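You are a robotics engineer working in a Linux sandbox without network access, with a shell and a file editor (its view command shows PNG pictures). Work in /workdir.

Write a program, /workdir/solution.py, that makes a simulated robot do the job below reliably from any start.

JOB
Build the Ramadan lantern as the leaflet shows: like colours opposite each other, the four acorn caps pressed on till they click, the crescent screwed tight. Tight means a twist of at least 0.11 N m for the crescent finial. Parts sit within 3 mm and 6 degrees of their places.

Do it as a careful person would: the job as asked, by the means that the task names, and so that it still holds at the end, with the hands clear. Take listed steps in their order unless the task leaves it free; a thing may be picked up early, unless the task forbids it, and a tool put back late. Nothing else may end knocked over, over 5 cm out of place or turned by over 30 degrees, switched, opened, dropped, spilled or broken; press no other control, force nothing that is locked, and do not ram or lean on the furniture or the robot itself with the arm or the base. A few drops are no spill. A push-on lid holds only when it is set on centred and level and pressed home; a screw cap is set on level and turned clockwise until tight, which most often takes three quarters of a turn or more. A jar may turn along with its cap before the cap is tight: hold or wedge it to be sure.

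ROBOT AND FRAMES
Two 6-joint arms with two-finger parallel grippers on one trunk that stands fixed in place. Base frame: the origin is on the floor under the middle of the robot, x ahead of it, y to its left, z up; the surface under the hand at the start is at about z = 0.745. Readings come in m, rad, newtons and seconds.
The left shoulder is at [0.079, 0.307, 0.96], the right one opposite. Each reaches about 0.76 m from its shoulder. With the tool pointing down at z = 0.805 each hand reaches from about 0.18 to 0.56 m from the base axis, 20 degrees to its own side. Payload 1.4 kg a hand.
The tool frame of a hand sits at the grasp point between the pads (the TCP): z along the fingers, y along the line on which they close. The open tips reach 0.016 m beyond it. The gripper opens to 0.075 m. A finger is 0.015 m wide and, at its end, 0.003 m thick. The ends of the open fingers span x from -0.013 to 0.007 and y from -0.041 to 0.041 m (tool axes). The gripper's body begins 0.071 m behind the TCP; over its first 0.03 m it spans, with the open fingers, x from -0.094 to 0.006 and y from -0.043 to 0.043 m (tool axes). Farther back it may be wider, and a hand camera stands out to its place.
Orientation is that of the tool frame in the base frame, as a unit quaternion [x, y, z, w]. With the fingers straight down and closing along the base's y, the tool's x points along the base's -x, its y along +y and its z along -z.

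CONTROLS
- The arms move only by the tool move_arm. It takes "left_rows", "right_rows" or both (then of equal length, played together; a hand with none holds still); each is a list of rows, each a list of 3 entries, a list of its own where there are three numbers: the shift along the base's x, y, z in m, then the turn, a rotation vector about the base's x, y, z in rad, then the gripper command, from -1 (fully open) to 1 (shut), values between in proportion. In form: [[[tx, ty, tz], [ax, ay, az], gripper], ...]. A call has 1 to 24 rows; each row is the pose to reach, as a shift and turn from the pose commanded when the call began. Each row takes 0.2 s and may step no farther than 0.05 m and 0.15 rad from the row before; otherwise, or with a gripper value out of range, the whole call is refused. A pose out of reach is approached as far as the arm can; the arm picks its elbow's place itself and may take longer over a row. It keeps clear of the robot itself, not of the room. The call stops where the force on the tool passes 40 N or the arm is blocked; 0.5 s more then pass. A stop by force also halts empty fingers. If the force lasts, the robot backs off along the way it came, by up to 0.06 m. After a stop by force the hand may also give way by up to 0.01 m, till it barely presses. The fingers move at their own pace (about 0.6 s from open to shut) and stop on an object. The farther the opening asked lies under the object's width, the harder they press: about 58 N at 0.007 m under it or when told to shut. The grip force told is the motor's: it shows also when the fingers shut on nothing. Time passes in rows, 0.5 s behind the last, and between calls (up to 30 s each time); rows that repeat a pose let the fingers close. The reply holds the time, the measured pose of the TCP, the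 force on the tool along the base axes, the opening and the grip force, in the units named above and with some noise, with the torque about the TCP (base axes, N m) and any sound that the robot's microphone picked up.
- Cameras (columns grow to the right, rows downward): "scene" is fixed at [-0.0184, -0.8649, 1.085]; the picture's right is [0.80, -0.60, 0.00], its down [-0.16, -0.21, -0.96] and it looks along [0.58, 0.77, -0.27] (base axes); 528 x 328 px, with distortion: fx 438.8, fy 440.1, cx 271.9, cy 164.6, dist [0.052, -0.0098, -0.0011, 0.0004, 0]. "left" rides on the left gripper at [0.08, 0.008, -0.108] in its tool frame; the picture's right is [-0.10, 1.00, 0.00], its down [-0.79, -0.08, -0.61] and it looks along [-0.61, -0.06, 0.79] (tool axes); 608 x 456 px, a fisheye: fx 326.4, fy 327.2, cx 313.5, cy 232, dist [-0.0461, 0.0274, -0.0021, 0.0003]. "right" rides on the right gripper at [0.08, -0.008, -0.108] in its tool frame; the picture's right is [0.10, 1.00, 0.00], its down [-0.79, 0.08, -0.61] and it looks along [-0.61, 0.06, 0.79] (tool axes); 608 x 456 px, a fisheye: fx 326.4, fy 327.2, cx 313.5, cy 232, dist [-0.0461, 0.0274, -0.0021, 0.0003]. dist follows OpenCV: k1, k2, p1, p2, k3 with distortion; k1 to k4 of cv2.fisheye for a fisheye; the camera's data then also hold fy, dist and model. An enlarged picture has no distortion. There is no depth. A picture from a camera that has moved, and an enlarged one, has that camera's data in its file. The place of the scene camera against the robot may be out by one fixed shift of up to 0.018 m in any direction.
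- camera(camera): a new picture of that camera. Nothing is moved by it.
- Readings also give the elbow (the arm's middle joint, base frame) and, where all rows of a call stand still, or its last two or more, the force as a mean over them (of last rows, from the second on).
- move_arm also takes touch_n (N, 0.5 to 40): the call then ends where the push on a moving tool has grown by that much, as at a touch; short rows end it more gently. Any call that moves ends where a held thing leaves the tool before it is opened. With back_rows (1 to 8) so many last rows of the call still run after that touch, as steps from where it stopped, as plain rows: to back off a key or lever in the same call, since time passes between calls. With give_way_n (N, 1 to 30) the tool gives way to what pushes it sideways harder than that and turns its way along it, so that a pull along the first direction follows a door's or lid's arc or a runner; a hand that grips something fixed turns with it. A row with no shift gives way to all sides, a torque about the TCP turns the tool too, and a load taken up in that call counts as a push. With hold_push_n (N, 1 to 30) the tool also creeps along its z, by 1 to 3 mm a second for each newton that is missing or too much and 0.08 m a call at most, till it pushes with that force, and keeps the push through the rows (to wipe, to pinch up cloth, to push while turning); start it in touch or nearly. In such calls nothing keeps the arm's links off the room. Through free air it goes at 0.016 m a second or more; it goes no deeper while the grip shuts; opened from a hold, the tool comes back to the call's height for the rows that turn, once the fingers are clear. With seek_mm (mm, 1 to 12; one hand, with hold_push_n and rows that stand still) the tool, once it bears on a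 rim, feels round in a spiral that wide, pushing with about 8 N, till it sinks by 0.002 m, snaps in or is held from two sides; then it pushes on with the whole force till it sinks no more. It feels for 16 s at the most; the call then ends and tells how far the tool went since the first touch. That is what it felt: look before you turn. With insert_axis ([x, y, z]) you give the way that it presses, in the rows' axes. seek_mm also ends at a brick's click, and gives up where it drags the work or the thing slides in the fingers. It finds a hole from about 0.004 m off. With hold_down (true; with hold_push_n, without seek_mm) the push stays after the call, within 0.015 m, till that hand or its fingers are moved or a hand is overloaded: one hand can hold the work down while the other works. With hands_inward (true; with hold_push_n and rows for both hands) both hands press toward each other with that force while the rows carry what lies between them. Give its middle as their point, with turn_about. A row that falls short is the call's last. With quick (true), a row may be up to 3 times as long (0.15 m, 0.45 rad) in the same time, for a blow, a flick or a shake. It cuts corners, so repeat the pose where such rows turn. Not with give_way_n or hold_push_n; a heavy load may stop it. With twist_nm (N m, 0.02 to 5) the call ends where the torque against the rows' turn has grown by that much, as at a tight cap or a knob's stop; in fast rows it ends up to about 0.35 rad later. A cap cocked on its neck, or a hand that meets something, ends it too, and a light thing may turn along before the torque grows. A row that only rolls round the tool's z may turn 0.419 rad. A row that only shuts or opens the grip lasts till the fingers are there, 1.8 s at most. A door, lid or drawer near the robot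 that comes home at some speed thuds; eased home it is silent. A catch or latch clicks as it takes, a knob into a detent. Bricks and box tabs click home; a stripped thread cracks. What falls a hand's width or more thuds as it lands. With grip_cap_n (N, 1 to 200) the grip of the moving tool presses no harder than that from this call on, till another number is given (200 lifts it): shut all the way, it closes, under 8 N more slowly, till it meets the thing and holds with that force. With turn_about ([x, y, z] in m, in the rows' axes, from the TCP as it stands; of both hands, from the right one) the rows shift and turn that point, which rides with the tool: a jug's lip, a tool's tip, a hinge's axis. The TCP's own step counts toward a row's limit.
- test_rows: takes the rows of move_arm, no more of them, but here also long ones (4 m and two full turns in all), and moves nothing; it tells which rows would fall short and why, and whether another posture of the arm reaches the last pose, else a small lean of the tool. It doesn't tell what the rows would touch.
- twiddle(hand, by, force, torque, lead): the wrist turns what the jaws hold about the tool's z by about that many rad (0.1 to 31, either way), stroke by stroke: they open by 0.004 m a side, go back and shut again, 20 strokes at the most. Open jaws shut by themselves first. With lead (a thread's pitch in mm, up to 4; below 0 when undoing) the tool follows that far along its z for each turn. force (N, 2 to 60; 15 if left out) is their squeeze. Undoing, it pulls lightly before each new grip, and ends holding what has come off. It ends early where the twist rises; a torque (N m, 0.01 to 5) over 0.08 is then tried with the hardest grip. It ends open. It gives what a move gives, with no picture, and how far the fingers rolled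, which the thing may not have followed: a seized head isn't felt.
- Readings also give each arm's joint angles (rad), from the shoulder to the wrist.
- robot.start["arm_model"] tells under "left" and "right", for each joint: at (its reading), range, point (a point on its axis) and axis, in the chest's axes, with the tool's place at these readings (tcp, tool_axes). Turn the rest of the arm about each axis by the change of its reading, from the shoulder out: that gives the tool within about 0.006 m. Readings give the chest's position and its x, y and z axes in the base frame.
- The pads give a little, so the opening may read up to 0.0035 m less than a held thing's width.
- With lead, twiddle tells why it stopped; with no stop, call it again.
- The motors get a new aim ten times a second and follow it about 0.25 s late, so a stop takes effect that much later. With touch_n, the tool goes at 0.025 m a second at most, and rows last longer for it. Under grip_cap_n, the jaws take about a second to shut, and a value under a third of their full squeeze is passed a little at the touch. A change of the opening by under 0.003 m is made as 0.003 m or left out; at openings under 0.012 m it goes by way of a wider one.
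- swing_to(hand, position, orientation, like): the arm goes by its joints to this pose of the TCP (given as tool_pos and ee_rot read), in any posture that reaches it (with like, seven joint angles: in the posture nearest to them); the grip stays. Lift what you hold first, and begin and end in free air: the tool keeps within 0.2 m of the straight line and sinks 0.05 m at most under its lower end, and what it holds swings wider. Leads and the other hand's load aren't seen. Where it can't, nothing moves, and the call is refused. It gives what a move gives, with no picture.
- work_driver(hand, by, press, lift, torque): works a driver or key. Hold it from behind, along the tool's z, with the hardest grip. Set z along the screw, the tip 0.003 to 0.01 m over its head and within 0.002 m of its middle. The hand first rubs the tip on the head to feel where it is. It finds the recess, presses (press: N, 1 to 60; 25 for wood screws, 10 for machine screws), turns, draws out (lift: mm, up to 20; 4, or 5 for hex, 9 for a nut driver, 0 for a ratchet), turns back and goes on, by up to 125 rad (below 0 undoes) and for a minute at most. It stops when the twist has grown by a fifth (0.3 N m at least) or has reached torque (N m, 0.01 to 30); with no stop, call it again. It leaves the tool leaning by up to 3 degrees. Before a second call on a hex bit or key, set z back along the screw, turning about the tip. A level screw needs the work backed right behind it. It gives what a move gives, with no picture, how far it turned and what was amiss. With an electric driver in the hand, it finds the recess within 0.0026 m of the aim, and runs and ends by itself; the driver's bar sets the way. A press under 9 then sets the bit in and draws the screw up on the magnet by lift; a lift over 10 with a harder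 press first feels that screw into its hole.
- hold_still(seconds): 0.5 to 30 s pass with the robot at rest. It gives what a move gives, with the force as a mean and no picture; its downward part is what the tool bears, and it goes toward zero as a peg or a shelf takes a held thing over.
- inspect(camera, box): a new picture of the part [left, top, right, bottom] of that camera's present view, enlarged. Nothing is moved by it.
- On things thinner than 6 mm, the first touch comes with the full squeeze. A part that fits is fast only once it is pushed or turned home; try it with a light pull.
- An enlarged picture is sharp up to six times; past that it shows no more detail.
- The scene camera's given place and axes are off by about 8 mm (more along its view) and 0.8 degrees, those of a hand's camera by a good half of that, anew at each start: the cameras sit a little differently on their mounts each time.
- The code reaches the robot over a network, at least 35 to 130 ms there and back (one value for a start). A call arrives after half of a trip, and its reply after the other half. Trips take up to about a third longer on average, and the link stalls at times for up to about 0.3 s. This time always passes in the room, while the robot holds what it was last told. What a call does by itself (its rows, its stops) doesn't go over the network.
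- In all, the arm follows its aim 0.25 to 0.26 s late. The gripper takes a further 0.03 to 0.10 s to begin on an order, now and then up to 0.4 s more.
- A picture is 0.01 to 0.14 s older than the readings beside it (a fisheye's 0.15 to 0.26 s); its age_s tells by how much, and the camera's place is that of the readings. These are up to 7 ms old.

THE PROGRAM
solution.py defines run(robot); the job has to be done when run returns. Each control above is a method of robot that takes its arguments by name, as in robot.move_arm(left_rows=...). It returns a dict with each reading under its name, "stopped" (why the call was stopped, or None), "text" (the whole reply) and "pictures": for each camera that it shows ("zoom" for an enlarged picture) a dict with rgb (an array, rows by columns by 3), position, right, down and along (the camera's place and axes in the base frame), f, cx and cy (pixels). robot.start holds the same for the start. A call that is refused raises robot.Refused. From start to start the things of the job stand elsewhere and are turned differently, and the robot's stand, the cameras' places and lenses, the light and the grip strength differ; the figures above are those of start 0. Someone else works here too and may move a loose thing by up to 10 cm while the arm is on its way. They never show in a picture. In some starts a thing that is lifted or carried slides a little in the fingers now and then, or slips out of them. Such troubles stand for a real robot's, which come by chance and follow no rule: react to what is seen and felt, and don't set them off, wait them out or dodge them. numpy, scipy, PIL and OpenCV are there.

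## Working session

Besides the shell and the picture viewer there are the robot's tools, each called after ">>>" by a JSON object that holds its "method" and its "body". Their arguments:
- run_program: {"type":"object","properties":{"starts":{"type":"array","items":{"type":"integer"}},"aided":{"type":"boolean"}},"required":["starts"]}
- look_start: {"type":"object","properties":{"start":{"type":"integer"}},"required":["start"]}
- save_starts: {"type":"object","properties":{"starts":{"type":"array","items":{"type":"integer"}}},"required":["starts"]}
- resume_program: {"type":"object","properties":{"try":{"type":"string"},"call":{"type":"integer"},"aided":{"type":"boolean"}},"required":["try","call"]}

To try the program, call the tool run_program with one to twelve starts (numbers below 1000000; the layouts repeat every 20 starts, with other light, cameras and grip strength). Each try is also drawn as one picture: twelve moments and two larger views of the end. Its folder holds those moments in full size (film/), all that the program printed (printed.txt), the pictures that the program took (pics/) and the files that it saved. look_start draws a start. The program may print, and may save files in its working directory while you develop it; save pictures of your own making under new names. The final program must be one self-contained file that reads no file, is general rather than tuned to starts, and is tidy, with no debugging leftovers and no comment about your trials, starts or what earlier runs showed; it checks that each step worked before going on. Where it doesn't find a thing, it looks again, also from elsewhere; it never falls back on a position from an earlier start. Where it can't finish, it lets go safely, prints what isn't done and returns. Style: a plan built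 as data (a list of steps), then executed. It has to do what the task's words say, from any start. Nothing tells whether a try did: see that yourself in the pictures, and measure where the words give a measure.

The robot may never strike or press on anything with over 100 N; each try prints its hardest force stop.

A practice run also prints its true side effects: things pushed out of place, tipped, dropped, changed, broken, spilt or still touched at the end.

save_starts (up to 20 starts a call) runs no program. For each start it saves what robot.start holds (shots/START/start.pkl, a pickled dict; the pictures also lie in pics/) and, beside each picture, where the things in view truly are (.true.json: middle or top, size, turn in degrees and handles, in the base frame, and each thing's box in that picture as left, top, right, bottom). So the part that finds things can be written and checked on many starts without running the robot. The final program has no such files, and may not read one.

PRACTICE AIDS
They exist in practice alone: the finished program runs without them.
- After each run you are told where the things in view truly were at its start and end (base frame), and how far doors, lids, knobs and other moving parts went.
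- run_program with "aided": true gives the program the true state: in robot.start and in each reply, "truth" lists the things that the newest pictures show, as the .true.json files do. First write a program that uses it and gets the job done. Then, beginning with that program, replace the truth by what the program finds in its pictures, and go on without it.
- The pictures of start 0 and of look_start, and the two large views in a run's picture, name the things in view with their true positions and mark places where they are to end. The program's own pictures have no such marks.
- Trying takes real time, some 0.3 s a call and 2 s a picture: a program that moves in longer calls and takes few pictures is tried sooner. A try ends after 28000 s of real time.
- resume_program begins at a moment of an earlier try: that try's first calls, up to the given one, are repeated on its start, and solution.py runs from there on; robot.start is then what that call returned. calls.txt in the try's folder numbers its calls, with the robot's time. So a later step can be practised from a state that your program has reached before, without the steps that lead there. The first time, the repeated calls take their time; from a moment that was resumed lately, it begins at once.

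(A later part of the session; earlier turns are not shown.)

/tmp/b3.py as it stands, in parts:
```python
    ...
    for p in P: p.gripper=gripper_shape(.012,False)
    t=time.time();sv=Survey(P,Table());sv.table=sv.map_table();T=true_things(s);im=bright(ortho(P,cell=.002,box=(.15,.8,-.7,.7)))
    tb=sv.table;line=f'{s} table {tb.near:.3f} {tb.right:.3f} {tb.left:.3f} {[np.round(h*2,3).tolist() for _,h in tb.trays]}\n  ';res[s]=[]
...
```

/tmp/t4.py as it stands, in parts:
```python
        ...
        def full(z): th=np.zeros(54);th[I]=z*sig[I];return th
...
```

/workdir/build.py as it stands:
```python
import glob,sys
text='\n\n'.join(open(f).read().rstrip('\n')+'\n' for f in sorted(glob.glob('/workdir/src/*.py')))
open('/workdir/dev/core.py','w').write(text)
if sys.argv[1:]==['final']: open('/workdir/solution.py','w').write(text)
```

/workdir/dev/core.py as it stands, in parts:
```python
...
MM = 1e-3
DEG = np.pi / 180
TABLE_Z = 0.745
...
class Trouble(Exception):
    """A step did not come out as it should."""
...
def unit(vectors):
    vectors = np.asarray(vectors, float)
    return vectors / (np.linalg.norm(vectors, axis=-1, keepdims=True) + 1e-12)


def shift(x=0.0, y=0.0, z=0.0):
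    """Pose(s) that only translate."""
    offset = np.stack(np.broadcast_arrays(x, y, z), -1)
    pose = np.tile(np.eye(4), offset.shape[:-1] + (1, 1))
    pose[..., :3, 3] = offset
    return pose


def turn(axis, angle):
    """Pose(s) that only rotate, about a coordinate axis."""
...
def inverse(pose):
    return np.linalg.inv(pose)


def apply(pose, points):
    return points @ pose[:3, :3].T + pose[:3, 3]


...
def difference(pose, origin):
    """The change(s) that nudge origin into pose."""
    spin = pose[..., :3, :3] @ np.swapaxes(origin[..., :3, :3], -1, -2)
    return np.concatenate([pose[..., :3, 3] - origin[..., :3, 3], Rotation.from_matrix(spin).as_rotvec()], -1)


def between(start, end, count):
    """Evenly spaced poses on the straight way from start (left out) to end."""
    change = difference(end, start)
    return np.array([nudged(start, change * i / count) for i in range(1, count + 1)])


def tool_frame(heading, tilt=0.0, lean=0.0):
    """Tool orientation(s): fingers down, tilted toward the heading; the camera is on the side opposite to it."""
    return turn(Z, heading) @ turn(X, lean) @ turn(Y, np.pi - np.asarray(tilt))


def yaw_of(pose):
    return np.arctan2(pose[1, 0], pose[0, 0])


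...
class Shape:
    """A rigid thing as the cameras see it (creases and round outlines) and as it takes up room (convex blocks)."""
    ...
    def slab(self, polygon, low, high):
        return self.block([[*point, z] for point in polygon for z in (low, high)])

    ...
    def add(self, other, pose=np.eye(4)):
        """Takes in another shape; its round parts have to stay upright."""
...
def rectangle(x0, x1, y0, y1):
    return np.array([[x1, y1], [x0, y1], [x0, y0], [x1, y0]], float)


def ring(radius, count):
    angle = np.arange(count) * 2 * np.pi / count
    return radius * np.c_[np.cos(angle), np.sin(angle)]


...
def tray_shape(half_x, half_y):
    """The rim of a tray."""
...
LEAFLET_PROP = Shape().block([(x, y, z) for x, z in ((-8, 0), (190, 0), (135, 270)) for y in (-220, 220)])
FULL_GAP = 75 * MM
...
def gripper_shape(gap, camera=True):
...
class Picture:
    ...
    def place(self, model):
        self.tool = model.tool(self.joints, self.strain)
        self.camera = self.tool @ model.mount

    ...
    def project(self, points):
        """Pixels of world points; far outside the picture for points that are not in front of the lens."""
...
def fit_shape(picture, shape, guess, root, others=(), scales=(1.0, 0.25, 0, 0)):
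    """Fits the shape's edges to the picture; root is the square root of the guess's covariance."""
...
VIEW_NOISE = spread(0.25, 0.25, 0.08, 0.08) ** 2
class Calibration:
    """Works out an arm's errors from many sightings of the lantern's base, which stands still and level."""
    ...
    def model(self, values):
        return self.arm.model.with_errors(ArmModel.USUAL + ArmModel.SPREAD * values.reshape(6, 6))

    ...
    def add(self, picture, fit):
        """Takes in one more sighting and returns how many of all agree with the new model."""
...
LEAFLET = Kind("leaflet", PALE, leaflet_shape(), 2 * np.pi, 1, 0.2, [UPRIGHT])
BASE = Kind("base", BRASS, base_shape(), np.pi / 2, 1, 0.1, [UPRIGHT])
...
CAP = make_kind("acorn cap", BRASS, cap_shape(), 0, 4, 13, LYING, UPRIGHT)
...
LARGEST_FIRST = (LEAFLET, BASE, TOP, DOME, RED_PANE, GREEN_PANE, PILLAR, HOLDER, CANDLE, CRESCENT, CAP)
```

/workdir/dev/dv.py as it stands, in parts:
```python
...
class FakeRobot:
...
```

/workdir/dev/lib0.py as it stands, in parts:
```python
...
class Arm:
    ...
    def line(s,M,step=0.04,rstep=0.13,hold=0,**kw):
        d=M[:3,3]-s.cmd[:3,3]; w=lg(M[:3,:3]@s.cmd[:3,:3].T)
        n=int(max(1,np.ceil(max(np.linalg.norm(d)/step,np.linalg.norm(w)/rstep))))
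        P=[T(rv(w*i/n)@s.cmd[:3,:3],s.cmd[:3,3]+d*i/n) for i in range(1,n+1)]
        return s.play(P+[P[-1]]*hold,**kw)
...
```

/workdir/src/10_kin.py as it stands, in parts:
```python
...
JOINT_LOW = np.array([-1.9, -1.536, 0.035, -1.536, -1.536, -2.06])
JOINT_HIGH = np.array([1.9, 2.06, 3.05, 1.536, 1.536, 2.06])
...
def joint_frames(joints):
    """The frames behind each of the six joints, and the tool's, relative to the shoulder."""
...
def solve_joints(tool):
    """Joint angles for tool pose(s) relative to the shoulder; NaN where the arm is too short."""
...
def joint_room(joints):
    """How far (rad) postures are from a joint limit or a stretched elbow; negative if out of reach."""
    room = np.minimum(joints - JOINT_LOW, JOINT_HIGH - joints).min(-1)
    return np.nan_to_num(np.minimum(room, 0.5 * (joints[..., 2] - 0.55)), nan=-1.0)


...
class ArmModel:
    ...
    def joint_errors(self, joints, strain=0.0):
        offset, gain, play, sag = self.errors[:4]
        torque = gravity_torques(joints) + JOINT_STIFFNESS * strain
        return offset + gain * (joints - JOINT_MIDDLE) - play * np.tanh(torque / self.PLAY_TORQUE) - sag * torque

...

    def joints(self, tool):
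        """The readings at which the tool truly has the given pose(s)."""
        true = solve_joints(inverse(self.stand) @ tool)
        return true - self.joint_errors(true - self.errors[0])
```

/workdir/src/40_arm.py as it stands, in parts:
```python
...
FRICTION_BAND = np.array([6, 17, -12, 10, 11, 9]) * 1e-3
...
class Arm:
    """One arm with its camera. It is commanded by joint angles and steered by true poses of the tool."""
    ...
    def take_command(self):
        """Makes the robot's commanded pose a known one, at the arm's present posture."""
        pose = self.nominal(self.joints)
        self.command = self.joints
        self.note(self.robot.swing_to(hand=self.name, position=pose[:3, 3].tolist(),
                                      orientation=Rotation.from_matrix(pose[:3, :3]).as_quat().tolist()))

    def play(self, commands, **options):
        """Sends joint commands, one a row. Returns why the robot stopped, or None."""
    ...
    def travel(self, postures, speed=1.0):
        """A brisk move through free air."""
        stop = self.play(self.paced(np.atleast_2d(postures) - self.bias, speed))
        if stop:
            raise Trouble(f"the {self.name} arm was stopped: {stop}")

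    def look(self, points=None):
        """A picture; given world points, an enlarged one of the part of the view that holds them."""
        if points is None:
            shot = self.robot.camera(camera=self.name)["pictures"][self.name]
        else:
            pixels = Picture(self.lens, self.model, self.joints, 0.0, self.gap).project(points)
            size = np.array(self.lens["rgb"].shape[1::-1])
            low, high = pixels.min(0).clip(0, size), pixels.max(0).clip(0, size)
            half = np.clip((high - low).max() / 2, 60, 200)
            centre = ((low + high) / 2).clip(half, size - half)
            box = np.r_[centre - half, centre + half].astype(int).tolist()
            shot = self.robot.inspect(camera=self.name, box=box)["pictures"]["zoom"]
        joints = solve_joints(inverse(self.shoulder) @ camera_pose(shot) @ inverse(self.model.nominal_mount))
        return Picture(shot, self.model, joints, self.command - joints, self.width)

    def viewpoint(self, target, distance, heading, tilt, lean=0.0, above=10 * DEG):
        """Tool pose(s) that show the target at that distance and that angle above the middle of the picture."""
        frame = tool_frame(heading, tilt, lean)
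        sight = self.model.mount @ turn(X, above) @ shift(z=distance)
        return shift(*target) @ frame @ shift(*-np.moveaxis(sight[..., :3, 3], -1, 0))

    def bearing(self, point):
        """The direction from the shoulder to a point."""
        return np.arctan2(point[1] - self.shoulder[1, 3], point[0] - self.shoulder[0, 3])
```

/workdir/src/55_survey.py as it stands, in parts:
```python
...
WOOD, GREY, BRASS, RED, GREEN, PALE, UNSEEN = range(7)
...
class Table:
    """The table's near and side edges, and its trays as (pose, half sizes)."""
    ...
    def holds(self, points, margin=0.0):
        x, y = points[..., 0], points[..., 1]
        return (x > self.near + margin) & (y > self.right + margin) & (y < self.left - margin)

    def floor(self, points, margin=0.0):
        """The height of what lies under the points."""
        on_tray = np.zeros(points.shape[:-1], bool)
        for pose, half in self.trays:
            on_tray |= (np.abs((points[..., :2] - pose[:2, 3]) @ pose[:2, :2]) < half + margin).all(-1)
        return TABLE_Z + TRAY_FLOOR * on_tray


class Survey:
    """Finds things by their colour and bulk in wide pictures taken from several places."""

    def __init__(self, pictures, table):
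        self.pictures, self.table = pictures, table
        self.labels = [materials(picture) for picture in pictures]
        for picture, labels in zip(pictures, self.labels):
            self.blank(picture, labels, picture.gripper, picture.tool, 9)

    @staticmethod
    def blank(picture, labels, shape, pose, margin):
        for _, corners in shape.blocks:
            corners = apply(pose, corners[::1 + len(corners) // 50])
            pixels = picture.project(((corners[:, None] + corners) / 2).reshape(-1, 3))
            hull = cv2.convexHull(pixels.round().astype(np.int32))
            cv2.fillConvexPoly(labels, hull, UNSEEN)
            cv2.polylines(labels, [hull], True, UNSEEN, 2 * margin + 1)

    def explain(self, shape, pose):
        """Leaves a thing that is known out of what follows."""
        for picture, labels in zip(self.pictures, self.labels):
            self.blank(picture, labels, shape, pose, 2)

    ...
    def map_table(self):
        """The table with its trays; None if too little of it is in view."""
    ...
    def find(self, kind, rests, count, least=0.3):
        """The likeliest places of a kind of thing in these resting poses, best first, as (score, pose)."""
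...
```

View /tmp/m.png

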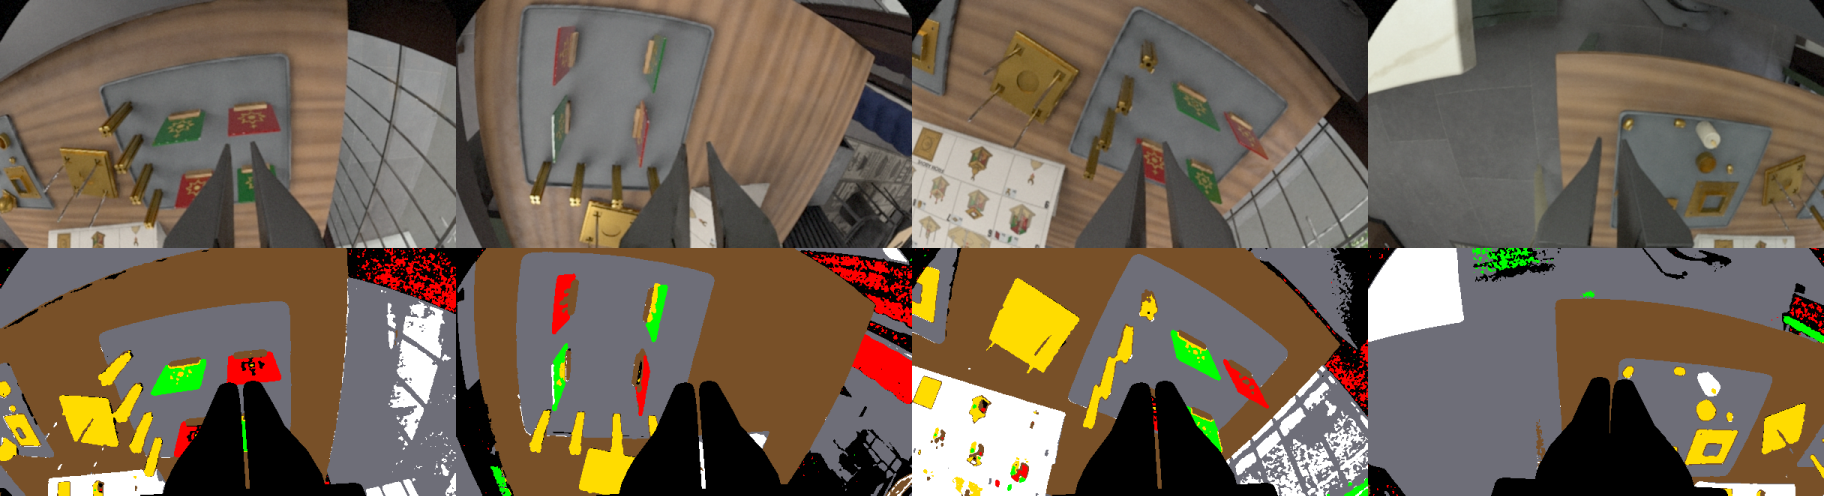

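```bash
cd /workdir; python3 - <<'EOF'
s=open('src/55_survey.py').read()
s=s.replace("""            self.blank(picture, labels, picture.gripper, picture.tool, 9)
""","""            self.blank(picture, labels, picture.gripper, picture.tool, 9)
        self.table = table or self.map_table()
        if self.table:
            self.blank_room()
""").replace("""    def __init__(self, pictures, table):
        self.pictures, self.table = pictures, table
""","""    def __init__(self, pictures, table=None):
        self.pictures, self.table = pictures, Table()
""")
s=s.replace('''    def explain(self''','''    def blank_room(self):
        corners = np.c_[rectangle(self.table.near, 1.2, self.table.right, self.table.left), np.full(4, TABLE_Z)]
        border = np.vstack([np.linspace(a, b, 40) for a, b in zip(corners, np.roll(corners, -1, 0))])
        for picture, labels in zip(self.pictures, self.labels):
            top = cv2.fillPoly(np.zeros_like(labels), [picture.project(border).round().astype(np.int32)], 1)
            labels[top == 0] = UNSEEN

    def explain(self''')
open('src/55_survey.py','w').write(s)

s=open('src/10_kin.py').read()
s=s.replace('''    def joints(self, tool):
        """The readings at which the tool truly has the given pose(s)."""
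        true = solve_joints(inverse(self.stand) @ tool)
        return true - self.joint_errors(true - self.errors[0])
''','''    def joints(self, tool):
        """The readings at which the tool truly has the given pose(s)."""
        true = solve_joints(inverse(self.stand) @ tool)
        return true - self.joint_errors(true - self.errors[0])

    def room(self, tool):
        """Roughly how much room the joints have at the given pose(s) of the tool."""
        return joint_room(solve_joints(inverse(self.stand) @ tool) - self.errors[0])
''')
open('src/10_kin.py','w').write(s)

s=open('src/40_arm.py').read()
s=s.replace('''    def look(self, points=None):''','''    def shake_through(self, poses, rest=0, **options):
        """Follows the poses, a row each, and stays on the last for some rows more.

        The commands swing to and fro across the joints' friction, so that no joint sticks short of its goal.
        """
        commands = self.model.joints(np.concatenate([poses, np.repeat(poses[-1:], rest + 1, 0)])) - self.bias
        if joint_room(commands).min() < -0.01:
            raise Trouble(f"a pose is out of the {self.name} arm's reach")
        swing = np.r_[np.full(len(poses), 1.15), np.linspace(1.15, 0.5, rest), 0]
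        swing *= (-1) ** np.arange(len(swing))[::-1]
        return self.play(commands + swing[:, None] * FRICTION_BAND, **options)

    def glide(self, goal, step=5 * MM, rest=6, **options):
        """An exact move on a straight line. Returns why the robot stopped, or None."""
        change = difference(goal, self.aim)
        count = int(max(np.linalg.norm(change[:3]) / step, np.linalg.norm(change[3:]) / min(0.08, 8 * step))) + 1
        return self.shake_through(between(self.aim, goal, count), rest, **options)

    def settle(self, goal, within=0.8 * MM, step=8 * MM):
        """Brings the tool to a pose in free air, and learns how far the joints rest from their commands."""
        for _ in range(4):
            stop = self.glide(goal, step, rest=8)
            if stop:
                raise Trouble(f"the {self.name} arm was stopped: {stop}")
            error = difference(self.tool, goal)
            lag = self.joints - self.command - self.bias
            self.bias = self.bias + np.where(np.abs(lag) > 0.004, 0.8, 0.35) * lag
            if np.linalg.norm(error[:3]) < within:
                return

    def set_gap(self, gap, rows=1):
        self.gap = float(np.clip(gap, 0, FULL_GAP))
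        self.play([self.command] * rows)

    def look(self, points=None):''')
open('src/40_arm.py','w').write(s)
EOF
cat > src/60_room.py <<'EOF'
# ---------------------------------------------------------------------------- keeping clear

FAR = 30 * MM
WRIST_RADIUS = 48 * MM
ARM_STAND = Shape().slab(ring(70, 12), -220, 50)


class Obstacles:
    """What a moving hand has to keep clear of: the table top, the room beside the table, and the given bodies."""

    def __init__(self, table, bodies):
        self.table = table
        self.clouds = [apply(pose, shape.skin) for shape, pose in bodies]
        self.lows = np.array([cloud.min(0) for cloud in self.clouds]).reshape(-1, 3)
        self.highs = np.array([cloud.max(0) for cloud in self.clouds]).reshape(-1, 3)

    def within(self, low, high):
        near = np.flatnonzero(((self.highs > low) & (self.lows < high)).all(1))
        points = np.vstack([np.zeros((0, 3))] + [self.clouds[index] for index in near])
        return points[((points > low) & (points < high)).all(1)]

    def headroom(self, body, tool):
        corners = apply(tool, body.corners)
        return (corners[:, 2] - self.table.floor(corners)).min()

    def clearance(self, body, tool):
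        """The least distance, up to FAR, of a body in the tool's frame from all but the table top."""
        corners = apply(tool, body.corners)
        least = min(FAR, self.table.left + 0.015 - corners[:, 1].max(), corners[:, 1].min() - self.table.right + 0.015)
        points = apply(inverse(tool), self.within(corners.min(0) - FAR, corners.max(0) + FAR))
        for planes, ends in body.blocks if len(points) else ():
            near = points[((points > ends.min(0) - least) & (points < ends.max(0) + least)).all(1)]
            if len(near):
                least = min(least, (near @ planes[:, :3].T + planes[:, 3]).max(1).min())
        return least

    def arm_clearance(self, arm, joints):
        """The same for the wrist and the forearm."""
        elbow, pitch, wrist = (arm.model.stand @ np.array(joint_frames(joints + arm.model.errors[0])[2:5]))[:, :3, 3]
        centres = np.array([wrist, pitch, 0.7 * pitch + 0.3 * elbow])
        least = min(FAR + WRIST_RADIUS, self.table.left + 0.015 - centres[:, 1].max(), centres[:, 1].min() - self.table.right + 0.015)
        points = self.within(centres.min(0) - FAR - WRIST_RADIUS, centres.max(0) + FAR + WRIST_RADIUS)
        if len(points):
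            least = min(least, np.linalg.norm(points[:, None] - centres, axis=2).min())
        return least - WRIST_RADIUS

    def room(self, arm, body, joints):
        """The least distance of the whole hand and forearm from anything."""
        tool = arm.model.stand @ joint_frames(joints + arm.model.errors[0])[-1]
        return min(self.clearance(body, tool), self.headroom(body, tool), self.arm_clearance(arm, joints))


def rise(arm, joints, height):
    """Postures that lift the tool by that height, drawing it back where the arm would not reach."""
    tool = arm.model.tool(joints)
    inward = unit(arm.shoulder[:2, 3] - tool[:2, 3])
    heights = np.arange(0.02, height + 0.001, 0.02)
    backs = np.arange(0, 0.2, 0.01)[:, None]
    postures = arm.model.joints(shift(backs * inward[0], backs * inward[1], heights) @ tool) if len(heights) else np.zeros((1, 0, 6))
    first = (postures[..., 2] > min(0.65, joints[2])).argmax(0)
    return np.vstack([joints, postures[first, np.arange(len(heights))].clip(JOINT_LOW + 0.02, JOINT_HIGH - 0.02)])


def find_way(arm, body, goal, obstacles):
    """Postures that lead to the goal posture, over whatever is in between; None if there is no way."""
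    start = arm.command + arm.bias
    ups, downs = rise(arm, start, 0.22), rise(arm, goal, 0.22)
    ends = [obstacles.room(arm, body, joints) for joints in (start, goal)]
    for up, down in sorted(itertools.product((0, 2, 4, 6, 8, 11), repeat=2), key=sum):
        way = np.vstack([ups[:up + 1], downs[down::-1]])
        if np.isnan(way).any():
            continue
        lengths = np.r_[0, np.cumsum(np.linalg.norm(np.diff(way, axis=0) * [0.45, 0.45, 0.35, 0.25, 0.2, 0.12], axis=1))]
        marks = np.linspace(0, lengths[-1], int(lengths[-1] / 0.015) + 2)
        samples = np.stack([np.interp(marks, lengths, way[:, j]) for j in range(6)], 1)
        needed = np.minimum(np.minimum(ends[0] + 0.1 * marks, ends[1] + 0.1 * marks[::-1]) - 4 * MM, 24 * MM)
        order = np.argsort(np.abs(marks - marks.mean()))
        if all(obstacles.room(arm, body, samples[i]) > needed[i] for i in order):
            return way[1:]
    return None
EOF
cat > src/70_bench.py <<'EOF'
# ---------------------------------------------------------------------------- the workplace

SURVEY_VIEWS = ((0.27, 0.34, 0, 0, 0), (0.40, 0.35, 0, 10, 0), (0.46, 0.33, 70, 0, -15),
                (0.45, 0.16, 20, 15, 0), (0.36, 0.02, 45, 12, 0), (0.30, 0.16, -35, 5, 0))
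SURVEY_HEIGHT = 1.0
PARKING = (0.23, 0.34, 0, 0, 0)
NARROW_GAP = 12 * MM
OPEN_HAND = gripper_shape(FULL_GAP)
GOOD_FIT = 0.42


@dataclass(eq=False)
class Thing:
    kind: Kind
    pose: np.ndarray

    @property
    def middle(self):
        return self.kind.middle(self.pose)


def high_pose(arm, x, out, inward, tilt, lean):
    """A pose high over the table, mirrored for the arm: out is toward its own side, inward the heading away from it."""
    return shift(x, -arm.side * out, SURVEY_HEIGHT) @ tool_frame(arm.side * inward * DEG, tilt * DEG, arm.side * lean * DEG)


def levelled(pose, height):
    return shift(*pose[:2, 3], height) @ turn(Z, yaw_of(pose))


def surroundings(shape, pose, margin):
    """Points that span a placed shape with a margin around it."""
    return (apply(pose, shape.corners)[:, None] + margin * np.vstack([np.eye(3), -np.eye(3)])).reshape(-1, 3)


class Bench:
    """The robot's arms and what they know of the table."""

    def __init__(self, robot):
        self.arms = [Arm(robot, "right"), Arm(robot, "left")]
        self.table = Table()
        self.leaflet = None
        self.lantern = None      # the pose of the base
        self.built = []          # the parts in the lantern, with poses in its frame
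        self.loose = []
        self.fixtures = []
        self.held = None         # the part in the hand, with its pose in the tool's frame
        self.active = None
        self.random = np.random.default_rng(0)

    # what is where

    def bodies(self, without=()):
        """The shapes and poses of all things on the table."""
        bodies = [(thing.kind.shape, thing.pose) for thing in self.loose if thing not in without]
        if self.lantern is not None and BASE not in without:
            bodies += [(BASE.shape, self.lantern)]
            bodies += [(thing.kind.shape, self.lantern @ thing.pose) for thing in self.built if thing not in without]
        return bodies

    def obstacles(self, arm, without=()):
        other = self.arms[arm is self.arms[0]]
        robot = [(OPEN_HAND, other.model.tool(other.model.joints(high_pose(other, *PARKING))))]
        robot += [(ARM_STAND, each.model.stand) for each in self.arms]
        return Obstacles(self.table, self.bodies(without) + self.fixtures + robot)

    def hand(self, arm):
        """The shape of the hand with what it holds."""
        if self.held and arm is self.active:
            return gripper_shape(arm.width).add(self.held.kind.shape, self.held.pose)
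        return gripper_shape(max(arm.gap, arm.width))

    # getting about

    def go(self, arm, pose, gap=None):
        """Takes the tool to a pose through free air; the other arm gets out of the way first."""
        if self.active not in (None, arm):
            self.park(self.active)
        self.active = arm
        if gap is not None:
            arm.gap = gap
        goal = arm.model.joints(pose)
        way = find_way(arm, self.hand(arm), goal, self.obstacles(arm)) if joint_room(goal) > 0 else None
        if way is None:
            raise Trouble(f"there is no free way for the {arm.name} hand")
        arm.travel(way)
        if np.abs(arm.command - arm.joints).max() > 0.05:
            arm.take_command()
            raise Trouble(f"the {arm.name} arm fell short")

    def park(self, arm):
        self.go(arm, high_pose(arm, *PARKING))
        self.active = None

    def viewpoints(self, arm, target, distances, tilts, count, margin=25 * MM):
        """Postures, picked at random, from which the arm can look at the target."""
        draw = lambda low, high: self.random.uniform(low, high, 3000)
        poses = arm.viewpoint(target, draw(*distances), arm.bearing(target) + draw(-110, 110) * DEG,
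                              draw(*tilts) * DEG, draw(-30, 30) * DEG, draw(10, 22) * DEG)
        obstacles, hand = self.obstacles(arm), self.hand(arm)
        postures = arm.model.joints(poses[arm.model.room(poses) > 0.1])
        free = (joints for joints in postures if abs(joints[4]) < 1.0 and obstacles.room(arm, hand, joints) > margin)
        return np.array(list(itertools.islice(free, count))).reshape(-1, 6)

    # the first look round

    def overview(self, arm):
        pictures = []
        for view in SURVEY_VIEWS:
            self.go(arm, high_pose(arm, *view), NARROW_GAP)
            pictures.append(arm.look())
        return pictures

    def take_stock(self, pictures):
        """Maps the table and finds all things on it."""
        survey = Survey(pictures)
        if survey.table is None:
            raise Trouble("the table is not in view")
        self.table = survey.table
        self.fixtures = [(tray_shape(*half / MM), pose) for pose, half in self.table.trays]
        self.loose, self.lantern = [], None
        for kind in LARGEST_FIRST:
            for _, pose in survey.find(kind, kind.rests[:1], kind.count):
                survey.explain(LEAFLET_PROP if kind is LEAFLET else kind.shape, pose)
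                if kind is LEAFLET:
                    self.fixtures.append((kind.shape, pose))
                elif kind is BASE:
                    self.lantern = levelled(pose, TABLE_Z)
                else:
                    self.loose.append(Thing(kind, pose))

    def calibrate(self, arm):
        """Looks at the base from many sides, until the arm's errors are known."""
        arm.gap = FULL_GAP
        calibration = Calibration(arm, self.lantern)
        self.fixtures.append((KEEP_OUT, self.lantern))
        postures = self.viewpoints(arm, self.lantern[:3, 3] + [0, 0, 0.03], (0.22, 0.34), (-25, 55), 120)
        agreeing = 0
        for _ in range(min(18, len(postures))):
            doubts = calibration.doubts(postures)
            best = np.argmax(np.linalg.slogdet(doubts)[1] - np.abs(postures - arm.joints).max(1))
            self.go(arm, arm.model.tool(postures[best]))
            postures = np.delete(postures, best, 0)
            picture = arm.look(surroundings(BASE.shape, self.lantern, 15 * MM))
            fit = fit_shape(picture, BASE.shape, self.lantern, np.linalg.cholesky(doubts[best] + 4 * VIEW_NOISE))
            if fit.quality > 0.55:
                agreeing = calibration.add(picture, fit)
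            if agreeing >= 10:
                break
        self.fixtures.pop()
        if agreeing < 8:
            raise Trouble(f"the {arm.name} arm's views of the base do not agree")

    def get_bearings(self):
        for arm in self.arms:
            arm.take_command()
        self.park(self.arms[1])
        pictures = {arm: self.overview(arm) for arm in self.arms}
        self.take_stock(sum(pictures.values(), []))
        if self.lantern is None:
            raise Trouble("the base is not in view")
        for arm in self.arms[::-1]:
            self.calibrate(arm)
            for picture in pictures[arm]:
                picture.place(arm.model)
        lantern = self.lantern
        self.take_stock(sum(pictures.values(), []))
        self.lantern = lantern


KEEP_OUT = Shape().slab(ring(330, 12), 0, 135)
EOF
python3 build.py
cat > solution.py <<'EOF'
import sys; sys.path.insert(0,'/workdir/dev')
from dv import *
def run(robot):
    b=Bench(robot);b.get_bearings();out=[]
    print(round(b.arms[0].reply['t']),len(b.loose))
    seen={}
    for th in b.loose:
        seen[th.kind]=seen.get(th.kind,0)+1
    order=sorted(b.loose,key=lambda t:t.middle[1]);cnt={}
    for th in order:
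        cnt[th.kind]=cnt.get(th.kind,0)+1
        if cnt[th.kind]>(2 if th.kind is CAP else 1): continue
        a=b.arms[int(th.middle[1]>b.lantern[1,3])];a.gap=FULL_GAP;size=np.ptp(th.kind.shape.corners,axis=0).max();pics=[]
        for tl in [(-15,5),(15,30),(40,60),(40,60)]:
            Q=b.viewpoints(a,th.middle,(.165+size*.4,.19+size*.6),tl,6,.02)
            if not len(Q): continue
            q=Q[np.abs(Q-a.joints).max(1).argmin()] if len(pics)<3 else Q[0]
            try: b.go(a,a.model.tool(q))
            except Trouble as e: print(e);continue
            pics.append(a.look(surroundings(th.kind.shape,th.pose,.008)))
        out.append((th.kind.name,th.pose,pics))
    pickle.dump((out,[(t.kind.name,t.pose) for t in b.loose],b.table,b.lantern),open('log.pkl','wb'))
EOF
cat > dev/fake.py <<'EOF'
"""offline check of syntax-level things"""
EOF
python3 -c "
import sys; sys.path.insert(0,'dev')
from dv import *
b=Bench(FakeRobot(0));a=b.arms[0];t=time.time()
w=find_way(a,b.hand(a),a.model.joints(high_pose(a,*SURVEY_VIEWS[2])),b.obstacles(a));print(w,time.time()-t)
for a in b.arms: print([a.model.room(high_pose(a,*v)).round(2) for v in SURVEY_VIEWS+(PARKING,)],[b.obstacles(a).room(a,b.hand(a),a.model.joints(high_pose(a,*v))).round(3) for v in SURVEY_VIEWS+(PARKING,)])
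"; sed -i 's/sv=Survey(P,Table());sv.table=sv.map_table()/sv=Survey(P)/' /tmp/b3.py; python3 /tmp/b3.py | grep -o "red pan.*pillar"
```

```text
[[ 0.069  0.325  1.377  1.181  0.107 -1.166]] 0.0328822135925293
red pan:0.67(6) 0.27(12)  green p:0.68(6) 0.63(4)  pillar
red pan:0.63(5) 0.59(22) [0.45] green p:0.74(1) 0.66(8) [0.49] pillar
red pan:0.60(6) 0.45(6) [0.16] green p:0.71(4) 0.70(5)  pillar
red pan:0.51(9) 0.43(9) [0.13] green p:0.68(4) 0.66(8)  pillar
red pan:0.63(6) 0.57(12) [0.35] green p:0.62(6) 0.55(4) [0.40] pillar
red pan:0.58(8) 0.54(6) [0.30] green p:0.65(11) 0.59(1) [0.35] pillarTraceback (most recent call last):
  File "<string>", line 6, in <module>
    for a in b.arms: print([a.model.room(high_pose(a,*v)).round(2) for v in SURVEY_VIEWS+(PARKING,)],[b.obstacles(a).room(a,b.hand(a),a.model.joints(high_pose(a,*v))).round(3) for v in SURVEY_VIEWS+(PARKING,)])
                                                                                                      ^^^^^^^^^^^^^^^^^^^^^^^^^^^^^^^^^^^^^^^^^^^^^^^^^^^^^^^^^^^^^^^^^^^^^^
AttributeError: 'float' object has no attribute 'round'
```

```bash
cd /workdir && ls -la . src dev runs
```

```text
.:
total 48
drwxr-xr-x  8 agent agent 4096 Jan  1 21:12 .
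drwxr-xr-x 22 root  root  4096 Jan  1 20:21 ..
-rw-r--r--  1 agent agent  233 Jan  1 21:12 build.py
drwxr-xr-x  3 agent agent 4096 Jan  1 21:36 dev
drwxr-xr-x  2 agent agent 4096 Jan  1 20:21 pics
drwxr-xr-x 21 agent agent 4096 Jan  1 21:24 runs
drwxr-xr-x 22 agent agent 4096 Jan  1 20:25 shots
-rw-r--r--  1 agent agent 1117 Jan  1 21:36 solution.py
drwxr-xr-x  2 agent agent 4096 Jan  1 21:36 src
drwxr-xr-x  3 agent agent 4096 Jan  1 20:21 start0

dev:
total 112
drwxr-xr-x 3 agent agent  4096 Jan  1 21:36 .
drwxr-xr-x 8 agent agent  4096 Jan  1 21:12 ..
drwxr-xr-x 2 agent agent  4096 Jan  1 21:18 __pycache__
-rw-r--r-- 1 agent agent 61913 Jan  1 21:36 core.py
-rw-r--r-- 1 agent agent  5661 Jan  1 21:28 dv.py
-rw-r--r-- 1 agent agent    43 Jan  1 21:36 fake.py
-rw-r--r-- 1 agent agent  5230 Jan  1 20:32 lib0.py
-rw-r--r-- 1 agent agent   643 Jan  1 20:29 mont.py
-rw-r--r-- 1 agent agent  9384 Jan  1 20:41 vis0.py

runs:
total 84
drwxr-xr-x 21 agent agent 4096 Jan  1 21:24 .
drwxr-xr-x  8 agent agent 4096 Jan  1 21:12 ..
drwxr-xr-x  3 agent agent 4096 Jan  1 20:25 002_start1
drwxr-xr-x  4 agent agent 4096 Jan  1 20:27 003_start0
drwxr-xr-x  4 agent agent 4096 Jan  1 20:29 004_start0
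drwxr-xr-x  4 agent agent 4096 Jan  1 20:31 005_start0
drwxr-xr-x  4 agent agent 4096 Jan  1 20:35 006_start0
drwxr-xr-x  4 agent agent 4096 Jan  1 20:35 006_start8
drwxr-xr-x  4 agent agent 4096 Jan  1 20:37 007_start0
drwxr-xr-x  4 agent agent 4096 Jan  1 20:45 008_start8
drwxr-xr-x  4 agent agent 4096 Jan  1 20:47 009_start8
drwxr-xr-x  4 agent agent 4096 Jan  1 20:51 010_start0
drwxr-xr-x  4 agent agent 4096 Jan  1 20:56 011_start0
drwxr-xr-x  4 agent agent 4096 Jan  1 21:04 012_start3
drwxr-xr-x  4 agent agent 4096 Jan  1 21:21 013_start1
drwxr-xr-x  4 agent agent 4096 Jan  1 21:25 014_start0
drwxr-xr-x  4 agent agent 4096 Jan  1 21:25 014_start13
drwxr-xr-x  4 agent agent 4096 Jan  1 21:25 014_start17
drwxr-xr-x  4 agent agent 4096 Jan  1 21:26 014_start2
drwxr-xr-x  4 agent agent 4096 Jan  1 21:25 014_start7
drwxr-xr-x  4 agent agent 4096 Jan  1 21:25 014_start8

src:
total 88
drwxr-xr-x 2 agent agent  4096 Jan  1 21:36 .
drwxr-xr-x 8 agent agent  4096 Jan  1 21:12 ..
-rw-r--r-- 1 agent agent  2832 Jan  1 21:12 00_head.py
-rw-r--r-- 1 agent agent  4834 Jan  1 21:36 10_kin.py
-rw-r--r-- 1 agent agent 13436 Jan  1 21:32 20_shapes.py
-rw-r--r-- 1 agent agent  7727 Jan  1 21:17 30_vision.py
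-rw-r--r-- 1 agent agent  7422 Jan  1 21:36 40_arm.py
-rw-r--r-- 1 agent agent  2451 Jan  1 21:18 50_calib.py
-rw-r--r-- 1 agent agent  9481 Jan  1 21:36 55_survey.py
-rw-r--r-- 1 agent agent  1984 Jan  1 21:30 57_kinds.py
-rw-r--r-- 1 agent agent  4440 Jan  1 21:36 60_room.py
-rw-r--r-- 1 agent agent  7288 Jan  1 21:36 70_bench.py
```

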